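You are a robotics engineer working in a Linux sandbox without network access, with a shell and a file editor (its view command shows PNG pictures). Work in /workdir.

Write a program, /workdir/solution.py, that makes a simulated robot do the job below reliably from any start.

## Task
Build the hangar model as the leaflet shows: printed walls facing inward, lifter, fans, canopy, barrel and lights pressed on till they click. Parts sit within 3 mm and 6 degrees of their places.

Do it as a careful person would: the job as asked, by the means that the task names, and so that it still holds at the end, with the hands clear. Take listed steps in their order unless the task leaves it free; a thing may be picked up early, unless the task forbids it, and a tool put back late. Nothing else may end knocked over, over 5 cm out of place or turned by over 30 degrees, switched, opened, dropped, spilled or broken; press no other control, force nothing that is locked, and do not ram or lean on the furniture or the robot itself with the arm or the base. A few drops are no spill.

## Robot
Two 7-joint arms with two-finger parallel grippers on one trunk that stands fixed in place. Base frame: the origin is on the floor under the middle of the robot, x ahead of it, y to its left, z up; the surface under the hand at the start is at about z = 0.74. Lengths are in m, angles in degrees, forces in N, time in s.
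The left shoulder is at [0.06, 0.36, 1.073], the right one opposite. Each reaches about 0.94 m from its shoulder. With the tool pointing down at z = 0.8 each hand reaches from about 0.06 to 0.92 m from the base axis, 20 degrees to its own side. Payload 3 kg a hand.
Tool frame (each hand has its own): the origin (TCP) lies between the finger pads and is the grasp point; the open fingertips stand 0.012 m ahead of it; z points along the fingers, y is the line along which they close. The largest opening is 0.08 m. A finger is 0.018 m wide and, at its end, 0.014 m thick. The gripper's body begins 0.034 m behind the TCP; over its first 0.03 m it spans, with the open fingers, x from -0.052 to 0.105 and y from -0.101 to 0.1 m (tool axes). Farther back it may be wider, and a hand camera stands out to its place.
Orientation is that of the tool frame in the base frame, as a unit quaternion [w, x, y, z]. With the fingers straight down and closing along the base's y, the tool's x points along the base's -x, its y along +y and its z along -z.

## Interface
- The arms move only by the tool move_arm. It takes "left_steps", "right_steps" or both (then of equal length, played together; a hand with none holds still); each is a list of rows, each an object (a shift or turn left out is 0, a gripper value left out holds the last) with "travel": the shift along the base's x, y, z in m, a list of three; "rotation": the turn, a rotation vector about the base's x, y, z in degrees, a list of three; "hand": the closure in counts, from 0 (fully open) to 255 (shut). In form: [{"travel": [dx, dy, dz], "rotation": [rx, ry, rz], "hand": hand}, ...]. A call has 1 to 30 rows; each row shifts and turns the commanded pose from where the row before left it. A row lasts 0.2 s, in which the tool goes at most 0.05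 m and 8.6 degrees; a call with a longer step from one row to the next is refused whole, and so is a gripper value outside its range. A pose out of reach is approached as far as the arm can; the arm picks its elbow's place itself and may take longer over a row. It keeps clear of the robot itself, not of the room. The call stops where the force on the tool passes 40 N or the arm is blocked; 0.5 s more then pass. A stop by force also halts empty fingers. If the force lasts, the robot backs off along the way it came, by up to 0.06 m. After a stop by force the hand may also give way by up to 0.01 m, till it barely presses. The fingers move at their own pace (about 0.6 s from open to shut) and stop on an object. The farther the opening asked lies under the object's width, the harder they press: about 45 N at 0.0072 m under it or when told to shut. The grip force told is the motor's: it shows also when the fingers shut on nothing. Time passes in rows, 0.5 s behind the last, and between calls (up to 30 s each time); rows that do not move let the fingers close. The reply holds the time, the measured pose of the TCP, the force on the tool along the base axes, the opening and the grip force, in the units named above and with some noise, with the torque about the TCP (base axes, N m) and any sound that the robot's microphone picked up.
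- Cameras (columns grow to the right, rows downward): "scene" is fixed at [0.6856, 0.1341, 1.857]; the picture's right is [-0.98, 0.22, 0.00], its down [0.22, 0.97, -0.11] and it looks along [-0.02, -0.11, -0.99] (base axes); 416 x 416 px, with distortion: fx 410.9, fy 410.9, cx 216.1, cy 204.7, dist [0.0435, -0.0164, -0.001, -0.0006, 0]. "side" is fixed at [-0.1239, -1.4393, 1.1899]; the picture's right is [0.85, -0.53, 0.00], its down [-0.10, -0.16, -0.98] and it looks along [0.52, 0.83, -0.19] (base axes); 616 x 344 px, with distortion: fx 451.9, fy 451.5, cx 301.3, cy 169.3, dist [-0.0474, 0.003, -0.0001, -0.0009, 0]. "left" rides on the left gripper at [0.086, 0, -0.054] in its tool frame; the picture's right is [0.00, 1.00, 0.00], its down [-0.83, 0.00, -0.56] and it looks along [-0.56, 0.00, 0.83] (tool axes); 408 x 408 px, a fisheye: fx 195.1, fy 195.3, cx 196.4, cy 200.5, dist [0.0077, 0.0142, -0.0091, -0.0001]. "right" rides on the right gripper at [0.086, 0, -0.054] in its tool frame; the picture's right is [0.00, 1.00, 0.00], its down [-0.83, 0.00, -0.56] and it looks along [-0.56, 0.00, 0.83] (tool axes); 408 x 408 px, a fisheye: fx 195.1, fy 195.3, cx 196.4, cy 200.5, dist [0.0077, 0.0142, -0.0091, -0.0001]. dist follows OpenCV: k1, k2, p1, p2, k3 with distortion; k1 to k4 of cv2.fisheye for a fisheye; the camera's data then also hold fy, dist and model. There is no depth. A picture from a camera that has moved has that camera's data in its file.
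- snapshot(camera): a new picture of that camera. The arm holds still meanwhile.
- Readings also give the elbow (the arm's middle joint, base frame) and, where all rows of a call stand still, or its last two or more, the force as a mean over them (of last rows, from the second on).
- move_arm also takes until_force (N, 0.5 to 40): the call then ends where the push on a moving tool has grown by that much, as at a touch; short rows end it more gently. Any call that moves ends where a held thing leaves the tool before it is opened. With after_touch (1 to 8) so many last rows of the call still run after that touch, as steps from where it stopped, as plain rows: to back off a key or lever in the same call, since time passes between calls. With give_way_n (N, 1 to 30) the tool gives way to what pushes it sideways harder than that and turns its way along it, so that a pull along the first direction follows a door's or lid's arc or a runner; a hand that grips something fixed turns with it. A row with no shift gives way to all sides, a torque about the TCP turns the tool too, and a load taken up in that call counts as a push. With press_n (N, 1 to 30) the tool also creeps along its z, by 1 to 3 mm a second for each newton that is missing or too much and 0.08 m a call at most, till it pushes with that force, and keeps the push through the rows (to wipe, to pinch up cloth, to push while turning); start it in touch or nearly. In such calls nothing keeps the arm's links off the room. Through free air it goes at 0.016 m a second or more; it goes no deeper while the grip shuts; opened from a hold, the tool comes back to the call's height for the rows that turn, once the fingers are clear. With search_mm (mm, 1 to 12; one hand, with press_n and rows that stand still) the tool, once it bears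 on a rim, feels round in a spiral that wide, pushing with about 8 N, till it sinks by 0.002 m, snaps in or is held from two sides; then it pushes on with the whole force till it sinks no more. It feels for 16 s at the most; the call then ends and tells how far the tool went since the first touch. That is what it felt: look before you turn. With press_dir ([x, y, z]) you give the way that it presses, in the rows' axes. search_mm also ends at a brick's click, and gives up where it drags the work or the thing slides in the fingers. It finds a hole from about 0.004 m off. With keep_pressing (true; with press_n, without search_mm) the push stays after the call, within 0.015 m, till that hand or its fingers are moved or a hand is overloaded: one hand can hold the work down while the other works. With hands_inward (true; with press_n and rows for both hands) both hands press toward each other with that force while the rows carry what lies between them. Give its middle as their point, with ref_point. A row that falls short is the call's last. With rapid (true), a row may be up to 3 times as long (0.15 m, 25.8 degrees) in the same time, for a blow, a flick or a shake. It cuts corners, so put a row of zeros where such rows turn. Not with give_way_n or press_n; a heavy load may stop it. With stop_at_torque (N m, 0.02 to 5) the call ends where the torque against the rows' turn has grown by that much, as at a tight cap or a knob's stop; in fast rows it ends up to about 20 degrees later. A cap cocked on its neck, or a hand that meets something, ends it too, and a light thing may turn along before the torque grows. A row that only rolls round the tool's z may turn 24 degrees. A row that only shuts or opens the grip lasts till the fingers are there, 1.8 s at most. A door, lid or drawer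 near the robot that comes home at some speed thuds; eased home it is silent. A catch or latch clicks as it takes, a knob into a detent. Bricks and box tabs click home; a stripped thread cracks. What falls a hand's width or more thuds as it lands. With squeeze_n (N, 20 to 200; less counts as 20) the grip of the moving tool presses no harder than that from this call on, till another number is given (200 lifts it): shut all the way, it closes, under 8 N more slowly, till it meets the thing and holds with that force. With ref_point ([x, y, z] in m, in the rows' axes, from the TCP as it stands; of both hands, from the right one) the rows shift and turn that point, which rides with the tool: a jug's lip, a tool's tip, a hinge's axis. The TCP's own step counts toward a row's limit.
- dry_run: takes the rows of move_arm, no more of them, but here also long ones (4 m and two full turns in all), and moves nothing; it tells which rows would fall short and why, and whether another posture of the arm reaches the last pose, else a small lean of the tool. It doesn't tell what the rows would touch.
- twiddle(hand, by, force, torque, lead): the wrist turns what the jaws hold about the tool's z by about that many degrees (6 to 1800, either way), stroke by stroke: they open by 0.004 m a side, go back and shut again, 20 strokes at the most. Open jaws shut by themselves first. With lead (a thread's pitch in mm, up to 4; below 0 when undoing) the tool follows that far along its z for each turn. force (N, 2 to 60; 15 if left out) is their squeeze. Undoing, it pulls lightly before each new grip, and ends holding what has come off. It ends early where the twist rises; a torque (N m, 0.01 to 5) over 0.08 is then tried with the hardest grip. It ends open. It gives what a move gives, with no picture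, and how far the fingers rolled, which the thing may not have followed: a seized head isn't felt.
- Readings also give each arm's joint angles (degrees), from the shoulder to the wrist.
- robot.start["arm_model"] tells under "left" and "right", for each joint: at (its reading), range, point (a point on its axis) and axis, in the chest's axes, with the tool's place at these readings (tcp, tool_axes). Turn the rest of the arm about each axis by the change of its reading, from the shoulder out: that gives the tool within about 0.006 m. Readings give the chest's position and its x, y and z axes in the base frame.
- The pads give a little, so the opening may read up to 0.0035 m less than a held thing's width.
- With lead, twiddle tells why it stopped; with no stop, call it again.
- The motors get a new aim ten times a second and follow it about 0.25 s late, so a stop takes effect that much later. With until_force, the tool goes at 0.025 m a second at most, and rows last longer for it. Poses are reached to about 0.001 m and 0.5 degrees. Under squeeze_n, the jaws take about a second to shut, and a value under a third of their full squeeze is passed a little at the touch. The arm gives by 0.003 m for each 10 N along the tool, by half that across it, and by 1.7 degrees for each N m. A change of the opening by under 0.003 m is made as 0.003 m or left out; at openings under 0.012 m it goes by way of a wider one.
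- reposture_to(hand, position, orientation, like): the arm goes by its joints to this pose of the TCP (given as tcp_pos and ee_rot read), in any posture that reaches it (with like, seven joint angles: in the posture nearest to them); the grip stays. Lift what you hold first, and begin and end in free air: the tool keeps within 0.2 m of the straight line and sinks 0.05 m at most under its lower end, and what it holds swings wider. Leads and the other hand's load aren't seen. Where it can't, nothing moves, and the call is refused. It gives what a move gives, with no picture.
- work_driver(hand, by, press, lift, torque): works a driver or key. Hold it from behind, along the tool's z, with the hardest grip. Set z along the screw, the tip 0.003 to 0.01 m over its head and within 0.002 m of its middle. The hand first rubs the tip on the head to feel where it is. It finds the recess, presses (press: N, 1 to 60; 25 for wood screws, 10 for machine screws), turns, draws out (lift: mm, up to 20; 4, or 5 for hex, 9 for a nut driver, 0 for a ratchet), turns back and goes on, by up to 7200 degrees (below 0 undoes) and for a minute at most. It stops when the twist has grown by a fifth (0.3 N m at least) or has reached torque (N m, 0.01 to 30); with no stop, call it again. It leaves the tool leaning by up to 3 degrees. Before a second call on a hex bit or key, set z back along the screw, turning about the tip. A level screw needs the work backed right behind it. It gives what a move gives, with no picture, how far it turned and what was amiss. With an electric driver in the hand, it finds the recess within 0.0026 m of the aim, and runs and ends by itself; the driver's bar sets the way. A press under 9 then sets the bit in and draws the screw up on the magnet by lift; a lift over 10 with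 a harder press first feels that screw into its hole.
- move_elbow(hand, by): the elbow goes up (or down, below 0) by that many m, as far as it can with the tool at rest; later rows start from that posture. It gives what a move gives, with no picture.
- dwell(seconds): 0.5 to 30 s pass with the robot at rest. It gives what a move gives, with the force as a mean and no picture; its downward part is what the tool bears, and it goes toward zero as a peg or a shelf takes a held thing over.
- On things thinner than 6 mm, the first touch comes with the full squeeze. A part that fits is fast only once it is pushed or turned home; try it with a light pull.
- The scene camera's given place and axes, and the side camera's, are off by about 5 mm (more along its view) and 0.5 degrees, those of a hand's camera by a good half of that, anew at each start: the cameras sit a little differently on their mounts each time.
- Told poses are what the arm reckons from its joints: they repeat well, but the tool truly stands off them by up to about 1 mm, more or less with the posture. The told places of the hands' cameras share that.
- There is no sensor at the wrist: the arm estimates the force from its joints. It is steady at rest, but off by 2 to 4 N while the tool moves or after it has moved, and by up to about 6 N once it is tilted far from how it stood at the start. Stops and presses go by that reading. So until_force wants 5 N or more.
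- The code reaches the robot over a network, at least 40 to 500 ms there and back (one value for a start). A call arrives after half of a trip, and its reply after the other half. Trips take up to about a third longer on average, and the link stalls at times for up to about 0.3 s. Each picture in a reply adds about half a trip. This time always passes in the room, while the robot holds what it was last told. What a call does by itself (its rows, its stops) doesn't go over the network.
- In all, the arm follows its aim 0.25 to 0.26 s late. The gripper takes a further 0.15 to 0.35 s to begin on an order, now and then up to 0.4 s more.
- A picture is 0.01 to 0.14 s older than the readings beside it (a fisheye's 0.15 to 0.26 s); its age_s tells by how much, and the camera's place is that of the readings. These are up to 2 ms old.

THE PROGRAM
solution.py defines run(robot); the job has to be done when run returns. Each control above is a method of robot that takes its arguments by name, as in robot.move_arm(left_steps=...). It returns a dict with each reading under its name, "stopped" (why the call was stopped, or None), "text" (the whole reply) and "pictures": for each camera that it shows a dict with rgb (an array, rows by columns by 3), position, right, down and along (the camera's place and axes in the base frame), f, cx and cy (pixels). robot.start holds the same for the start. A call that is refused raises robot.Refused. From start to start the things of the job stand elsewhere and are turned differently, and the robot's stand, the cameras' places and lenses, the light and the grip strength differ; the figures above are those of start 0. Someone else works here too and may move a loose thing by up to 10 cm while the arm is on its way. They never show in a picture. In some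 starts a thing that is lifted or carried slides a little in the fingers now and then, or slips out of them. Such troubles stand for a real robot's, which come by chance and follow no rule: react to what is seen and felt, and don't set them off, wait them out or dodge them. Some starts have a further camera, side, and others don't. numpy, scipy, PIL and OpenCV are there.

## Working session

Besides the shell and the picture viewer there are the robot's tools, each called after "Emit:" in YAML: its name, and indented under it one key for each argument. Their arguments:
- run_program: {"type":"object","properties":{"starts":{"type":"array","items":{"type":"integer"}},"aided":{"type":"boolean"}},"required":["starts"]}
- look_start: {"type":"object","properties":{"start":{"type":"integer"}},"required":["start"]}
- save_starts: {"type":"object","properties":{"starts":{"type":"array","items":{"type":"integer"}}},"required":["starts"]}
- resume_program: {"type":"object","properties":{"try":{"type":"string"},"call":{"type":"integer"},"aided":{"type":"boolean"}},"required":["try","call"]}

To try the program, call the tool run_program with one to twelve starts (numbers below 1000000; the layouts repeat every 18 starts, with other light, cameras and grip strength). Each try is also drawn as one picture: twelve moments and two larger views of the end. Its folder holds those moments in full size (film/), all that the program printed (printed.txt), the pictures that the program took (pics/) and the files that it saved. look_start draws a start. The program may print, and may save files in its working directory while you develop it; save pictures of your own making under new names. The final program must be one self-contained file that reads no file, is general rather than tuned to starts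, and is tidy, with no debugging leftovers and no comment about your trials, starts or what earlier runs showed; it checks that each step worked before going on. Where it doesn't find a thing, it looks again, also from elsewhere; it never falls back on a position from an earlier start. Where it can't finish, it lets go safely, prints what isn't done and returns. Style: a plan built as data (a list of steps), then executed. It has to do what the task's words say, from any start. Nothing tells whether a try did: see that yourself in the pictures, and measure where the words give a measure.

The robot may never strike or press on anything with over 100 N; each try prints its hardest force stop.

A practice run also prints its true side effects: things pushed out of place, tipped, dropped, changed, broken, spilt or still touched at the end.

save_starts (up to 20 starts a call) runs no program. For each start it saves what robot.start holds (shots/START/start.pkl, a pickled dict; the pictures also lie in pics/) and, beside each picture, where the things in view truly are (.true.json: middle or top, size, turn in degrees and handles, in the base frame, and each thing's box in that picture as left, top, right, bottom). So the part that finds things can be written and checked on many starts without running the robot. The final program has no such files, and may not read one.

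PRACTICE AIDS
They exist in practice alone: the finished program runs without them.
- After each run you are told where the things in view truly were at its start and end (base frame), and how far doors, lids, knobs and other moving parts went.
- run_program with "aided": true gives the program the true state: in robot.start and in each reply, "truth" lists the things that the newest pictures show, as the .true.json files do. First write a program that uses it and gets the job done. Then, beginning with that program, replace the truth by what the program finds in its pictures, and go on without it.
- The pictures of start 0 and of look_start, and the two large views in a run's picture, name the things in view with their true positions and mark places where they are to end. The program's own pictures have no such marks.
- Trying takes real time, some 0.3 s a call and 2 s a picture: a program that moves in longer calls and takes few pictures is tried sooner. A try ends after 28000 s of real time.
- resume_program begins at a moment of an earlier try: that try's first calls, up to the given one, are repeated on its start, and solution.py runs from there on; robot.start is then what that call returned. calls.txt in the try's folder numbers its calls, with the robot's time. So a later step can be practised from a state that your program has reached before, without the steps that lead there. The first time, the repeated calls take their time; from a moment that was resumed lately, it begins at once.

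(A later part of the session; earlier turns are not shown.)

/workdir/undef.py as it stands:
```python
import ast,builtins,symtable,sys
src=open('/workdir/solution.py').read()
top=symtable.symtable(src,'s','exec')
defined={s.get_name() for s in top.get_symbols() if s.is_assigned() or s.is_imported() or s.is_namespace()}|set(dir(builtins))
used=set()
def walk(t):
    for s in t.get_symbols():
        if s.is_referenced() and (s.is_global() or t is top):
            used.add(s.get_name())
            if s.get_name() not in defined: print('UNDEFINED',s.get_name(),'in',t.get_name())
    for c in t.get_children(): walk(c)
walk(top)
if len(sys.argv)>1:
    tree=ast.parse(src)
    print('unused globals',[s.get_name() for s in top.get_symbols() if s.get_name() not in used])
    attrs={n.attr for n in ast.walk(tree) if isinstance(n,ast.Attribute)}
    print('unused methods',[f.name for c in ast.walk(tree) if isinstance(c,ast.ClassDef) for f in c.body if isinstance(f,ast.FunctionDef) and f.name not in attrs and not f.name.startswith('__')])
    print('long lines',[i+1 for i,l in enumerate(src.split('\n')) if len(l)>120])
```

```bash
cd /workdir && ls && wc -l src/* && cat build.sh && ls runs
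```

```text
build.sh
cam.py
d13.sh
data.py
dev.py
ed.py
lg.sh
mont.py
pfit.py
pics
rect.py
runs
rv.py
shots
solution.py
src
start0
t1.py
t10.py
t11.py
t12.py
t13.py
t14.py
t15.py
t16.py
t17.py
t18.py
t19.py
t2.py
t20.py
t21.py
t22.py
t23.py
t24.py
t25.py
t26.py
t27.py
t28.py
t29.py
t3.py
t4.py
t5.py
t6.py
t7.py
t8.py
t9.py
tt.py
undef.py
v
xlib.py
  233 src/p1_geom.py
  184 src/p2_models.py
  212 src/p3_vision.py
  286 src/p4_find.py
  163 src/p5_arm.py
  277 src/p6_plan.py
  162 src/p7_bench.py
  464 src/p8_build.py
  115 src/z_debug.py
 2096 total
#!/bin/sh
# build.sh [final] | build.sh 'RESUME="runs/009_start1/state3.pkl"'
cd /workdir
cat src/p*.py > solution.py
if [ "$1" != final ]; then cat src/z_debug.py >> solution.py; echo "$1" >> solution.py; python3 undef.py; else python3 undef.py all; fi
002_start9
003_start1
004_start1
005_start1
006_start1
007_start1
008_start0
008_start10
008_start11
008_start13
008_start14
008_start15
008_start2
008_start3
008_start4
008_start6
008_start8
008_start9
009_start1
010_start1
011_start1
012_start1
013_start0
013_start10
013_start11
013_start13
013_start14
013_start15
013_start17
013_start2
013_start3
013_start4
013_start5
013_start8
014_start4
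```

```bash
cd /workdir && cat src/p1_geom.py src/p2_models.py
```

```text
"""Builds the hangar model of the leaflet with two arms and their hand cameras."""
import copy
import itertools
from collections import Counter
from dataclasses import dataclass, field
from functools import cache, cached_property

import cv2
import numpy as np
from scipy.optimize import least_squares
from scipy.spatial.transform import Rotation

MM = 0.001
X, Y, Z = np.eye(3)
HANDS = ("left", "right")
SIDE = {"left": 1, "right": -1}


# ---------------------------------------------------------------- poses (4 x 4)

def pose(position=(0, 0, 0), axes=np.eye(3)):
    T = np.eye(4)
    T[:3, :3], T[:3, 3] = axes, position
    return T


def turn(axis, degrees):
    return pose(axes=cv2.Rodrigues(np.radians(degrees) * np.asarray(axis, float))[0])


def inverse(T):
    return pose(-T[:3, :3].T @ T[:3, 3], T[:3, :3].T)


def apply(T, points):
    """Points moved by a pose, or by each of a stack of poses."""
    return np.asarray(points) @ T[..., :3, :3].swapaxes(-1, -2) + (T[:3, 3] if T.ndim == 2 else T[:, None, :3, 3])


def shifted(T, by):
    return pose(T[:3, 3] + by, T[:3, :3])


def swung(T, vector, point):
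    """T turned about a point by a rotation vector (radians, base axes)."""
    return pose(point, cv2.Rodrigues(np.asarray(vector, float))[0]) @ shifted(T, -point)


def swing_onto(a, b):
    """The rotation vector of the shortest turn that takes direction a to direction b."""
    axis = np.cross(a, b)
    return unit(axis if axis.any() else X) * np.arctan2(np.linalg.norm(axis), a @ b)


def nudged(T, twist):
    """T moved by a small shift and turn in its own axes."""
    return T @ pose(twist[:3], cv2.Rodrigues(np.asarray(twist[3:], float))[0])


def rotation_vector(axes):
    return Rotation.from_matrix(axes).as_rotvec()


def twist_between(A, B):
    D = inverse(A) @ B
    return np.r_[D[:3, 3], rotation_vector(D[:3, :3])]


def gap(A, B):
    """Distance (m) and angle (degrees) between two poses."""
    twist = twist_between(A, B)
    return np.linalg.norm(twist[:3]), np.degrees(np.linalg.norm(twist[3:]))


def unit(v):
    return v / (np.linalg.norm(v, axis=-1, keepdims=True) + 1e-12)


def heading(v):
    return np.degrees(np.arctan2(v[1], v[0]))


def wrapped(degrees):
    return (degrees + 180) % 360 - 180


# ---------------------------------------------------------------- shapes

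class Solid:
    """A convex body between two matching loops of corners, given in mm."""

    def __init__(self, lower, upper, paint=None, top_paint=None):
        n = len(lower)
        self.corners = np.vstack([lower, upper]) * MM
        self.faces = [list(range(n)), list(range(n, 2 * n))]
        self.faces += [[i, (i + 1) % n, (i + 1) % n + n, i + n] for i in range(n)]
        self.paints = [paint, top_paint or paint] + [paint] * n
        self.centre = self.corners.mean(0)
        self.radius = np.linalg.norm(self.corners - self.centre, axis=1).max()
        normals = []
        for face in self.faces:
            loop = self.corners[face]
            normal = unit(np.cross(loop - loop[0], np.roll(loop, -1, 0) - loop[0]).sum(0) / MM ** 2)
            normals.append(normal * np.sign(normal @ (loop.mean(0) - self.centre)))
        self.normals = np.array(normals)
        self.offsets = (self.corners @ self.normals.T).max(0)
        self.edges = [edge for i in range(n) for edge in (
            (i, (i + 1) % n, 0, i + 2), (i + n, (i + 1) % n + n, 1, i + 2), (i, i + n, i + 2, (i - 1) % n + 2))]
        self.outlines = [np.vstack([np.linspace(a, b, 1 + int(np.linalg.norm(b - a) / 0.02), endpoint=False)
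                                    for a, b in zip(self.corners[face], self.corners[np.roll(face, -1)])])
                         for face in self.faces]

    def distance(self, points):
        """How far the points lie outside (below 0: inside); a little short near the edges."""
        return (points @ self.normals.T - self.offsets).max(-1)

    def hides(self, eye, points, grown=0.0):
        """Which of the points the body covers, seen from the eye."""
        height = self.normals @ eye - self.offsets - grown
        rate = (points - eye) @ self.normals.T
        rate[np.abs(rate) < 1e-12] = 1e-12
        cut = -height / rate
        return np.where(rate < 0, cut, 0).max(1) < np.where(rate > 0, cut, 1).min(1)


def prism(outline, low, high, *paints):
    return Solid([(x, y, low) for x, y in outline], [(x, y, high) for x, y in outline], *paints)


def slab(profile, half_width, *paints):
    return Solid([(x, -half_width, z) for x, z in profile], [(x, half_width, z) for x, z in profile], *paints)


def rectangle(xs, ys):
    return [(xs[0], ys[0]), (xs[1], ys[0]), (xs[1], ys[1]), (xs[0], ys[1])]


def box(xs, ys, zs, *paints):
    return prism(rectangle(xs, ys), *zs, *paints)


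def circle(radius, z, at=(0, 0), n=24):
    a = (np.arange(n) + 0.5) * 2 * np.pi / n
    radius *= np.pi / n / np.sin(np.pi / n)
    return np.c_[at[0] + radius * np.cos(a), at[1] + radius * np.sin(a), np.full(n, z)]


def cylinder(radius, zs, *paints, at=(0, 0), top_radius=None, n=24):
    return Solid(circle(radius, zs[0], at, n), circle(top_radius or radius, zs[1], at, n), *paints)


def along(a, b, spacing):
    n = max(1, round(np.linalg.norm(b - a) / spacing))
    return a + np.outer((np.arange(n) + 0.5) / n, b - a)


@dataclass
class Mark:
    """A line on a face (mm): a thin stroke, or the border of a patch that lies to the line's left."""
    path: object
    tint: tuple
    normal: tuple = (0, 0, 1)
    paint: str = None
    stroke: bool = False
    closed: bool = True

    def encloses(self, points, normals):
        path = np.array(self.path, float)
        u = unit(path[1] - path[0])
        axes = np.array([u, np.cross(self.normal, u), self.normal])
        outline = np.float32((path - path[0]) @ axes[:2].T)
        return np.array([abs(z) < 0.1 and n @ self.normal > 0 and cv2.pointPolygonTest(outline, (x, y), False) > 0
                         for (x, y, z), n in zip((points / MM - path[0]) @ axes.T, normals)])


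class Shape:
    """Convex solids with marks, sampled along their edges and over their skin."""

    def __init__(self, solids, marks=(), spacing=1.0, grain=2.5):
        self.solids = solids
        self.corners = np.vstack([solid.corners for solid in solids])
        self.centre = (self.corners.min(0) + self.corners.max(0)) / 2
        self.radius = np.linalg.norm(self.corners - self.centre, axis=1).max()
        self.sample_edges(marks, spacing * MM)
        self.sample_skin(grain * MM)
        for mark in marks:
            if mark.paint:
                self.paint[mark.encloses(self.skin, self.patch)] = mark.paint

    def distance(self, points, but=None):
        return np.min([s.distance(points) for s in self.solids if s is not but] + [np.ones(points.shape[:-1])], 0)

    def hides(self, eye, points, grown=0.0):
        return np.any([solid.hides(eye, points, grown) for solid in self.solids], 0)

    def sample_edges(self, marks, spacing):
        rows = []
        for solid in self.solids:
            for i, j, f, g in solid.edges:
                a, b, n, m = solid.corners[i], solid.corners[j], solid.normals[f], solid.normals[g]
                points = along(a, b, spacing)
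                step = (b - a) / len(points)
                for own, other in ((n, m), (m, n)):
                    beyond = points + 0.2 * MM * unit(other - own * (own @ other)) - 0.05 * MM * own
                    points = points[self.distance(beyond, solid) > 0]
                rows += [np.r_[p, step, n, m, 0, 0, 0, n @ m < 0.6, 0] for p in points]
        for mark in (mark for mark in marks if mark.tint):
            path = np.array(mark.path, float) * MM
            for a, b in list(zip(path, np.roll(path, -1, 0)))[:None if mark.closed else -1]:
                points = along(a, b, spacing)
                rows += [np.r_[p, (b - a) / len(points), mark.normal, mark.normal, unit(np.array(mark.tint)),
                               1, mark.stroke] for p in points]
        rows = np.array(rows)
        self.edge, self.step, self.face_a, self.face_b, self.tint = (rows[:, k:k + 3] for k in range(0, 15, 3))
        self.sharp, self.stroke = rows[:, 15] > 0, rows[:, 16] > 0

    def sample_skin(self, grain):
        rows, paints = [], []
        for solid in self.solids:
            for face, normal, paint in zip(solid.faces, solid.normals, solid.paints):
                loop = solid.corners[face]
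                u = unit(loop[1] - loop[0])
                axes = np.array([u, np.cross(normal, u)])
                flat = (loop - loop[0]) @ axes.T
                lines = [along(flat[:, [k]].min(0), flat[:, [k]].max(0), grain)[:, 0] for k in (0, 1)]
                points = loop[0] + np.array(list(itertools.product(*lines))) @ axes
                points = points[solid.distance(points) < 1e-6]
                area = cv2.contourArea(np.float32(flat / MM)) * MM ** 2 / max(1, len(points))
                points = points[self.distance(points + 0.1 * MM * normal, solid) > 0]
                rows += [np.r_[p, normal * area] for p in points]
                paints += [paint] * len(points)
        self.skin, self.patch = np.array(rows)[:, :3], np.array(rows)[:, 3:]
        self.paint = np.array(paints, object)


# ---------------------------------------------------------------- the kit (mm; a part's origin is under its middle)

DARKER, LIGHTER, YELLOWER, GREYER = (-1, -1, -1), (1, 1, 1), (1, 0.6, -1), (-0.5, 0.3, 1)
POSTS = [(-95, 60), (0, 60), (95, 60), (-95, -35)]
SLOTS = (-52, 0, 52)
RING_CENTRE, RING_RADIUS = (20, -24), 53.8


def on_top(xs, ys, z, tint, paint):
    return Mark([(x, y, z) for x, y in rectangle(xs, ys)], tint, paint=paint)


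def on_front(outline, tint, paint):
    return Mark([(x, -1.5, z) for x, z in outline], tint, (0, -1, 0), paint)


def socket(radius, at=(0, 0)):
    return Mark(circle(radius, 0, at, 12)[::-1], DARKER, (0, 0, -1), "dark")


POST_SHAPE = Shape([solid for x, y in POSTS for solid in (
    box((x - 3.25, x + 3.25), (y - 3.25, y + 3.25), (0, 69)), cylinder(2.25, (69, 89), at=(x, y), n=12))], (), 9, 9)


def base_shape():
    solids = [box((-120, 120), (-85, 85), (-16, 0), "dark", "grey")] + POST_SHAPE.solids
    marks = [Mark(circle(RING_RADIUS, 0, RING_CENTRE, 96), YELLOWER, stroke=True),
             Mark([(82.6, -38, 0), (105.8, -24, 0), (82.6, -10, 0)], LIGHTER, paint="white")]
    marks += [Mark([(x, -83, 0), (x, 83, 0)], DARKER, stroke=True, closed=False) for x in range(-100, 101, 20)]
    marks += [Mark([(-118, y, 0), (118, y, 0)], DARKER, stroke=True, closed=False) for y in 21.25 * np.arange(-3, 4)]
    return Shape(solids, marks, spacing=2.5, grain=8)


def hull_shape():
    solids = [box((-35.5, 20.5), (-15.9, 15.9), (0, 19.7), "white"),
              slab([(20.5, 0.5), (35.5, 4.2), (35.5, 8.4), (20.5, 19.4)], 14.5, "orange")]
    solids += [prism([(-31.5, 15.9 * s), (4.9, 15.9 * s), (-6.2, 52 * s), (-28.4, 52 * s)], 0.5, 4.5, "white")
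               for s in (1, -1)]
    solids += [cylinder(1.9, (z, z + 6), "white", at=(x, y), n=8)
               for x, y, z in ((-17.5, 41, 4.5), (-17.5, -41, 4.5), (-2, 0, 19.7), (10, 0, 19.7))]
    marks = [on_top((x, x + 3), (-11.1, 11.1), 19.7, (0, -0.6, -1), "orange") for x in (-33.5, -27.5, -21.5)]
    return Shape(solids, marks, grain=3)


def pillar_shape():
    solids = [box(sorted((2 * sx, 10.9 * sx)), sorted((2 * sy, 10.9 * sy)), (0, 70), "slate")
              for sx in (1, -1) for sy in (1, -1)] + [box((-6.6, 6.6), (-6.6, 6.6), (0, 70), "slate")]
    bore = rectangle((-3.65, 3.65), (-3.65, 3.65))
    return Shape(solids, [Mark([(x, y, 70) for x, y in bore], DARKER),
                          Mark([(x, y, 0) for x, y in bore[::-1]], DARKER, (0, 0, -1))], grain=3)


def rail_shape():
    solids = [box((-106, 106), (36.5, 58.5), (0, 10), "yellow"), box((-106, -84), (-58.5, 36.5), (0, 10), "yellow")]
    return Shape(solids, [Mark(circle(3, 10, (x, y - 12.5), 12), DARKER) for x, y in POSTS], spacing=2, grain=5)


def wall_shape(ground, prints):
    marks = [on_front(rectangle((-40.4, 40.4), (0.1, 62)), None, ground),
             on_front(rectangle((-40.4, 40.4), (62, 67.9)), None, "dark"),
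             Mark([(-40, -1.5, 62), (40, -1.5, 62)], DARKER, (0, -1, 0), closed=False)]
    return Shape([box((-40.5, 40.5), (-1.5, 1.5), (0, 68), "pale")], marks + prints, spacing=1.5, grain=3)


def pipe(x, z, tint, paint):
    return on_front([(x, z), (32.5, z), (32.5, z + 5), (x + 4, z + 5), (x + 4, 62), (x, 62)], tint, paint)


def holder_shape(filled):
    ridges = [box((-40, 40), sorted((y + 2 * s, y + 9 * s)), (6, 20), "wood") for y in SLOTS for s in (1, -1)]
    walls = [box((-40.5, 40.5), (y - 1.5, y + 1.5), (6, 74)) for y in filled]
    return Shape([box((-40, 40), (-70, 70), (0, 6), "wood")] + ridges + walls, spacing=2, grain=6)


def leaflet_shape():
    profile = [(0, 0), (193, 0), (193, 265), (158, 265), (0, 8)]
    return Shape([Solid(*([(x, y, z) for y, z in profile] for x in (-212, 212)), "white")], spacing=8, grain=20)


def fan_shape():
    marks = [Mark(circle(8.1, 12.4), GREYER, paint="pale"), socket(2.5)]
    return Shape([cylinder(10.5, (0, 12.4), "orange")], marks, grain=2)


def canopy_shape():
    body = slab([(-12.8, 0), (12.8, 0), (12.8, 8), (3.3, 13.5), (-12.8, 13.5)], 10, "blue")
    hollow = Mark([(x, y, 0) for x, y in rectangle((-13, 13), (10, -10))], None, (0, 0, -1), "dark")
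    return Shape([body], [hollow], grain=2)


def light_shape():
    return Shape([cylinder(8.1, (0, 13), "iron"), cylinder(7.2, (13, 17.3), "amber"),
                  cylinder(7.2, (17.3, 20), "amber", top_radius=4.1)], grain=2)


@dataclass
class Grip:
    """Where the pads may take a part (mm), along which of its axes they close, and how wide it is there."""
    point: tuple
    width: float
    axis: np.ndarray = field(default_factory=Y.copy)
    cost: float = 0.0


@dataclass(eq=False)
class Kind:
    """A sort of thing. Ups are its axes that can point up at rest; it looks the same fold times round its z."""
    name: str
    shape: Shape
    grips: tuple = ()
    ups: tuple = (Z,)
    fold: int = 1
    reversible: bool = False

    @cached_property
    def symmetries(self):
        turns = [turn(Z, 360 * k / self.fold) for k in range(self.fold)]
        return np.array(turns + [swung(T, np.pi * X, self.shape.centre) for T in turns if self.reversible])


ROUND = 24
WALL_GRIPS = [Grip((x, 0, 56), 3, cost=abs(x) / 30) for x in (0, -20, 20)]
BASE = Kind("base", base_shape(), [Grip((*POSTS[3], 57), 6.5, axis) for axis in (X, Y)])
MAT = Kind("mat", Shape([box((-400, 400), (-150, 150), (-10, 0), "dark", "green")], spacing=8, grain=20))
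LEAFLET = Kind("leaflet", leaflet_shape())
HOLDER = Kind("holder", holder_shape(()), fold=2)
FULL_HOLDER = holder_shape(SLOTS)
BARREL = Kind("barrel", Shape([cylinder(10.9, (0, 30), "red")], grain=2),
              [Grip((0, 0, 18), 21.5), Grip((0, 0, 15), 30, Z, 0.5)], (Z, X, -Z), ROUND)
HULL = Kind("lifter", hull_shape(), [Grip((-9, 0, 12), 32), Grip((9, 0, 12), 32, cost=0.3)])
FAN = Kind("fan", fan_shape(), [Grip((0, 0, 7), 20.5), Grip((0, 0, 6.4), 12.8, Z, 0.5)], (Z, X, -Z), ROUND)
CANOPY = Kind("canopy", canopy_shape(), [Grip((0, 0, 7), 20), Grip((0, 0, 6), 26, X, 0.6)], (Z, X, Y, -X, -Y, -Z))
PILLAR = Kind("pillar", pillar_shape(),
              [Grip((0, 0, 57), 22), Grip((0, 0, 40), 22, cost=0.3), Grip((0, 0, 35), 70, Z, 0.5)], (Z, X), 4, True)
RAIL = Kind("rail", rail_shape(), [Grip((x, 47.5, 5), 22, cost=abs(x + 30) / 60) for x in (-30, -65, 30, 65)]
            + [Grip((-95, y, 5), 22, X, 1.3 - y / 100) for y in (10, -12, -42)])
LIGHT = Kind("light", light_shape(), [Grip((0, 0, 8), 16.2)], (Z, X), ROUND)
WINDOW_WALL = Kind("window wall", wall_shape("pale", [
    on_front(rectangle((x - 8.5, x + 8.5), (31, 52.7)), DARKER, "slate") for x in (-20, 0, 20)]), WALL_GRIPS)
PIPE_WALL = Kind("pipe wall", wall_shape("leaf", [
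    pipe(-24.5, 18, LIGHTER, "pale"), pipe(-15, 29, (1, 0, 0), "wood"), pipe(-5.3, 40, LIGHTER, "pale")]), WALL_GRIPS)
DOOR_WALL = Kind("door wall", wall_shape("orange", [
    on_front(rectangle((-23.5, 23.5), (0.2, 51)), GREYER, "pale")]), WALL_GRIPS)
WALLS = (WINDOW_WALL, PIPE_WALL, DOOR_WALL)


# ---------------------------------------------------------------- the gripper (mm, tool axes)

def tapered(*ends):
    """A body between two rectangles, each given as its xs, ys and z."""
    return Solid(*([(x, y, z) for x, y in rectangle(xs, ys)] for xs, ys, z in ends))


def finger_shape(side):
    def section(inner, outer, half_width, z):
        return (-half_width, half_width), (inner * side, outer * side), z
    return Shape([tapered(section(0, 14, 9, 12), section(0, 16, 9.5, -6)),
                  tapered(section(5, 16, 9.5, -6), section(12, 27, 10.5, -24)),
                  tapered(section(4, 27, 10.5, -24), section(4, 27, 10.5, -36))], spacing=4, grain=6)


PAD_CENTRE = 3.5 * MM
FINGERS = {side: finger_shape(side) for side in (1, -1)}
PALM = Shape([box((-20, 20), (-101, 101), (-108, -34))], spacing=20, grain=20)
HAND = Shape([tapered(((-19, 19), (-101, 101), -34), ((-32, 32), (-101, 101), -108)),
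              box((-52, -22), (-16, 16), (-81, -44)),
              slab([(76, -60), (94, -48), (112, -69), (92, -84)], 14),
              slab([(28, -88), (80, -64), (92, -84), (30, -104)], 10)], spacing=6, grain=8)
WRIST = Shape([box((-60, 60), (-90, 90), (-170, -112)), box((-60, 60), (-60, 60), (-290, -170))], spacing=15, grain=25)
BODY_POINTS = np.float32(np.vstack([HAND.corners, HAND.edge, HAND.skin, WRIST.edge, WRIST.skin]))


JOINT_POINTS = np.vstack([circle(75 * np.cos(a), -75 * np.sin(a), n=12) for a in (0, 0.5, 1, 1.4)]) * MM


def finger_points(*openings):
    return np.vstack([points + Y * side * opening / 2 for side, shape in FINGERS.items()
                      for points in (shape.corners, shape.edge, shape.skin) for opening in openings])


def gripper_covers(tool, opening):
    return [(PALM, tool)] + [(shape, tool @ pose(Y * side * opening / 2)) for side, shape in FINGERS.items()]
```

```bash
cd /workdir && cat src/p3_vision.py
```

```text
# ---------------------------------------------------------------- pictures

# Mean and spread of log red/green, log blue/green and log brightness, with the plate's grey as the unit.
PAINTS = {
    "green": ((-0.40, -0.17, -0.30), (0.06, 0.04, 0.45)),
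    "wood": ((0.22, -0.33, 0.10), (0.045, 0.06, 0.40)),
    "grey": ((0.00, 0.01, 0.05), (0.035, 0.04, 0.25)),
    "pale": ((0.05, -0.06, 0.10), (0.07, 0.08, 0.40)),
    "white": ((0.03, -0.04, 0.58), (0.06, 0.06, 0.25)),
    "dark": ((-0.02, -0.10, -0.90), (0.11, 0.09, 0.35)),
    "iron": ((0.00, -0.11, -0.65), (0.09, 0.08, 0.35)),
    "slate": ((-0.15, 0.09, -0.75), (0.08, 0.08, 0.40)),
    "blue": ((-0.45, 0.40, -0.30), (0.15, 0.11, 0.40)),
    "red": ((0.75, -0.16, -0.30), (0.20, 0.08, 0.45)),
    "orange": ((0.48, -0.60, -0.30), (0.10, 0.18, 0.40)),
    "amber": ((0.36, -0.90, 0.10), (0.08, 0.27, 0.30)),
    "yellow": ((0.20, -1.10, 0.10), (0.06, 0.20, 0.40)),
    "leaf": ((-0.35, -0.37, -0.70), (0.15, 0.07, 0.35)),
}
GROUNDS = ("green", "wood", "grey")


def told_camera_pose(picture):
    u, _, v = np.linalg.svd(np.array([picture["right"], picture["down"], picture["along"]], float).T)
    return pose(picture["position"], u @ v)


class View:
    """A picture with its camera. Covers are (shape, pose) of what may stand in front of things."""

    def __init__(self, picture, tool, mount, opening=0.08, grey=100.0):
        self.tool, self.pose, self.grey = tool, tool @ mount, grey
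        self.likenesses = {}
        self.focal = np.array([picture["f"], picture.get("fy", picture["f"])], float)
        self.middle = np.array([picture["cx"], picture["cy"]], float)
        self.lens = np.r_[np.asarray(picture.get("dist", []), float), np.zeros(5)]
        self.fisheye = picture.get("model") == "fisheye"
        self.rgb = cv2.GaussianBlur(np.asarray(picture["rgb"], np.float32), (0, 0), 0.7)
        self.covers = gripper_covers(tool, opening)

    def pixels(self, points):
        """Pixels of points given in the camera's axes."""
        x, y, z = np.moveaxis(points, -1, 0)
        k = self.lens
        if self.fisheye:
            r = np.hypot(x, y) + 1e-12
            angle = np.minimum(np.arctan2(r, z), 1.5)
            a = angle ** 2
            scale = angle * (1 + a * (k[0] + a * (k[1] + a * (k[2] + a * k[3])))) / r
            u, v = x * scale, y * scale
        else:
            x, y = np.clip(x / np.maximum(z, 1e-6), -1.2, 1.2), np.clip(y / np.maximum(z, 1e-6), -1.2, 1.2)
            a = x * x + y * y
            scale = 1 + a * (k[0] + a * (k[1] + a * k[4]))
            u = x * scale + 2 * k[2] * x * y + k[3] * (a + 2 * x * x)
            v = y * scale + 2 * k[3] * x * y + k[2] * (a + 2 * y * y)
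        return np.stack([u, v], -1) * self.focal + self.middle

    def project(self, points):
        return self.pixels(apply(inverse(self.pose), points))

    def framed(self, pixels, border=4):
        size = np.array(self.rgb.shape[1::-1])
        inside = ((pixels > border) & (pixels < size - 1 - border)).all(-1)
        if self.fisheye:
            inside &= np.linalg.norm((pixels - self.middle) / self.focal, axis=-1) < FISHEYE_RIM
        return inside

    def hidden(self, points, shape, T, margin=0.0):
        eye, local = apply(inverse(T), self.pose[:3, 3]), apply(inverse(T), points)
        near = np.linalg.norm(np.cross(unit(local - eye), shape.centre - eye), axis=1) < shape.radius + margin
        if near.any():
            near[near] = shape.hides(eye, local[near], margin)
        return near

    def uncovered(self, points):
        return ~np.any([self.hidden(points, *cover, COVER_MARGIN) for cover in self.covers], 0)

    def behind(self, covers):
        view = copy.copy(self)
        view.covers = self.covers + covers
        return view

    def colours(self, points):
        pixels = self.project(points)
        return sample(self.rgb, pixels[None])[0][self.framed(pixels) & self.uncovered(points)]

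    def mask(self, covers):
        """1 where neither the view's own covers nor these are in the picture."""
        mask = np.uint8(self.framed(np.indices(self.rgb.shape[1::-1]).T)).copy()
        for shape, T in self.covers + covers:
            to_camera = inverse(self.pose) @ T
            for outline in (apply(to_camera, outline) for solid in shape.solids for outline in solid.outlines):
                if outline[:, 2].max() > 0:
                    cv2.fillPoly(mask, [np.int32(np.round(self.pixels(outline)))], 0)
        return np.float32(cv2.erode(mask, np.ones((5, 5))))

    def likeness(self, paint):
        if paint not in self.likenesses:
            mean, spread = np.float32(PAINTS[paint])
            tone = cv2.transform(np.log(self.rgb / np.float32(self.grey) + 0.1),
                                 np.float32([[1, -1, 0], [0, -1, 1], [1 / 3] * 3]))
            self.likenesses[paint] = (1 + (((tone - mean) / spread) ** 2).sum(-1) / 5) ** -4
        return self.likenesses[paint]

    def evidence(self, paint):
        """A picture of how much each pixel speaks for (1) or against (-1) the paint."""
        own, ground = self.likeness(paint), sum(self.likeness(p) for p in GROUNDS if p != paint)
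        return np.minimum((own - ground) / (own + ground + 0.03), 0.3 if paint == "dark" else 1)


FISHEYE_RIM = 1.08
COVER_MARGIN = 1.0 * MM


def sample(image, pixels, how=cv2.INTER_LINEAR):
    pixels = np.float32(pixels)
    return cv2.remap(image, pixels[..., 0], pixels[..., 1], how, borderMode=cv2.BORDER_REPLICATE)


@dataclass
class Matches:
    """Edge points of a shape, each with the edge found for it in a picture."""
    pixels: np.ndarray
    normals: np.ndarray
    slopes: np.ndarray
    offsets: np.ndarray
    weights: np.ndarray
    lengths: np.ndarray
    index: np.ndarray


def match_edges(view, shape, T, reach):
    """Searches across each visible edge of the shape, up to reach pixels to both sides."""
    to_camera = inverse(view.pose) @ T
    eye = inverse(to_camera)[:3, 3]
    sight = unit(eye - shape.edge)
    a, b = (sight * shape.face_a).sum(1), (sight * shape.face_b).sum(1)
    index = np.flatnonzero((a * b < 0) | (shape.sharp & (np.minimum(a, b) > 0.15)))
    index = index[view.framed(view.pixels(apply(to_camera, shape.edge[index])))]
    index = index[~shape.hides(eye, shape.edge[index], -0.05 * MM)]
    index = index[view.uncovered(apply(T, shape.edge[index]))]
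    if len(index) < 4:
        return None
    points = shape.edge[index]
    pixels = view.pixels(apply(to_camera, points))
    rates = (view.pixels(apply(to_camera, points[:, None] + 1e-5 * np.eye(3))) - pixels[:, None]) / 1e-5
    run = np.einsum("nk,nkj->nj", shape.step[index], rates)
    tangents = unit(run)
    normals = np.c_[tangents[:, 1], -tangents[:, 0]]
    slope = np.einsum("nkj,nj->nk", rates, normals)

    count = int(np.ceil(2 * reach)) + 1
    steps = np.arange(-count - 4, count + 5) / 2
    line = pixels[:, None] + steps[:, None] * normals[:, None]
    colours = sum(sample(view.rgb, line + k * tangents[:, None], cv2.INTER_CUBIC) for k in (-1, 0, 1)) / 3
    level = np.abs(colours).mean(1, keepdims=True) + 1
    colours = colours ** 2 / (2 * level)  # In linear light a blurred edge is steepest at its true place.
    rise = colours[:, 6:-2] - colours[:, 2:-6]
    ridge = 2 * colours[:, 4:-4] - colours[:, 8:] - colours[:, :-8]
    tint = shape.tint[index]
    strength = np.einsum("nsc,nc->ns", np.where(shape.stroke[index, None, None], ridge, rise), tint)
    hue = rise - unit(colours[:, 4:-4]) * (rise * unit(colours[:, 4:-4])).sum(2, keepdims=True)
    plain = np.sqrt((rise ** 2).sum(2) + HUE_WEIGHT * (hue ** 2).sum(2))
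    strength = np.where(tint.any(1)[:, None], strength, plain)

    before, here, after = strength[:, :-2], strength[:, 1:-1], strength[:, 2:]
    places = steps[5:-5] + 0.25 * (after - before) / np.maximum(2 * here - before - after, 1e-6)
    faint = 4 + 0.045 * np.linalg.norm(level, axis=2)
    merit = np.where((here >= before) & (here > after) & (here > 3), here ** 2 / (here ** 2 + faint ** 2), 0)
    best = (merit * np.exp(-0.5 * (steps[5:-5] / reach) ** 2)).argmax(1)
    rows = np.arange(len(index))
    found = merit[rows, best]
    return Matches(pixels, normals, np.c_[slope, np.cross(points, slope)], np.where(found > 0, places[rows, best], 0),
                   found, np.minimum(np.linalg.norm(run, axis=1), 4.0), index)


HUE_WEIGHT = 4.0


def fit_edges(views, shape, T, prior=None, reaches=(4, 3, 2, 1.5, 1.5)):
    """Refines a pose on the edges in the views. Gives it with the share of the edges that agree.

    A prior maps a pose to residuals, in standard deviations."""
    share = 0.0
    for reach in reaches:
        found = [m for m in (match_edges(view, shape, T, reach) for view in views) if m]
        if not found:
            return T, 0.0
        slopes, offsets, weights, lengths = (np.concatenate([getattr(m, name) for m in found])
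                                             for name in ("slopes", "offsets", "weights", "lengths"))
        stiffness, pull = np.diag([1 / 0.01 ** 2] * 3 + [1 / 0.2 ** 2] * 3), np.zeros(6)
        if prior:
            now = prior(T)
            rates = np.array([prior(nudged(T, 1e-5 * e)) - now for e in np.eye(6)]).T / 1e-5
            stiffness, pull = stiffness + rates.T @ rates, -rates.T @ now
        twist = np.zeros(6)
        for width in (reach, reach / 2, reach / 3, reach / 3):
            w = weights * lengths / (1 + ((offsets - slopes @ twist) / width) ** 2) ** 2
            twist = np.linalg.solve(stiffness + slopes.T @ (slopes * w[:, None]), pull + slopes.T @ (w * offsets))
        T = nudged(T, twist)
        share = (lengths * weights * np.exp(-0.5 * ((offsets - slopes @ twist) / 0.7) ** 2)).sum() / lengths.sum()
    return T, share


def print_score(views, shape, T):
    """The length of the shape's print that the views bear out, less a share of what they ought to show."""
    found = filter(None, (match_edges(view, shape, T, 1.5) for view in views))
    return sum((m.lengths * (m.weights * np.exp(-0.5 * m.offsets ** 2) - 0.3))[shape.tint[m.index].any(1)].sum()
               for m in found)
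```

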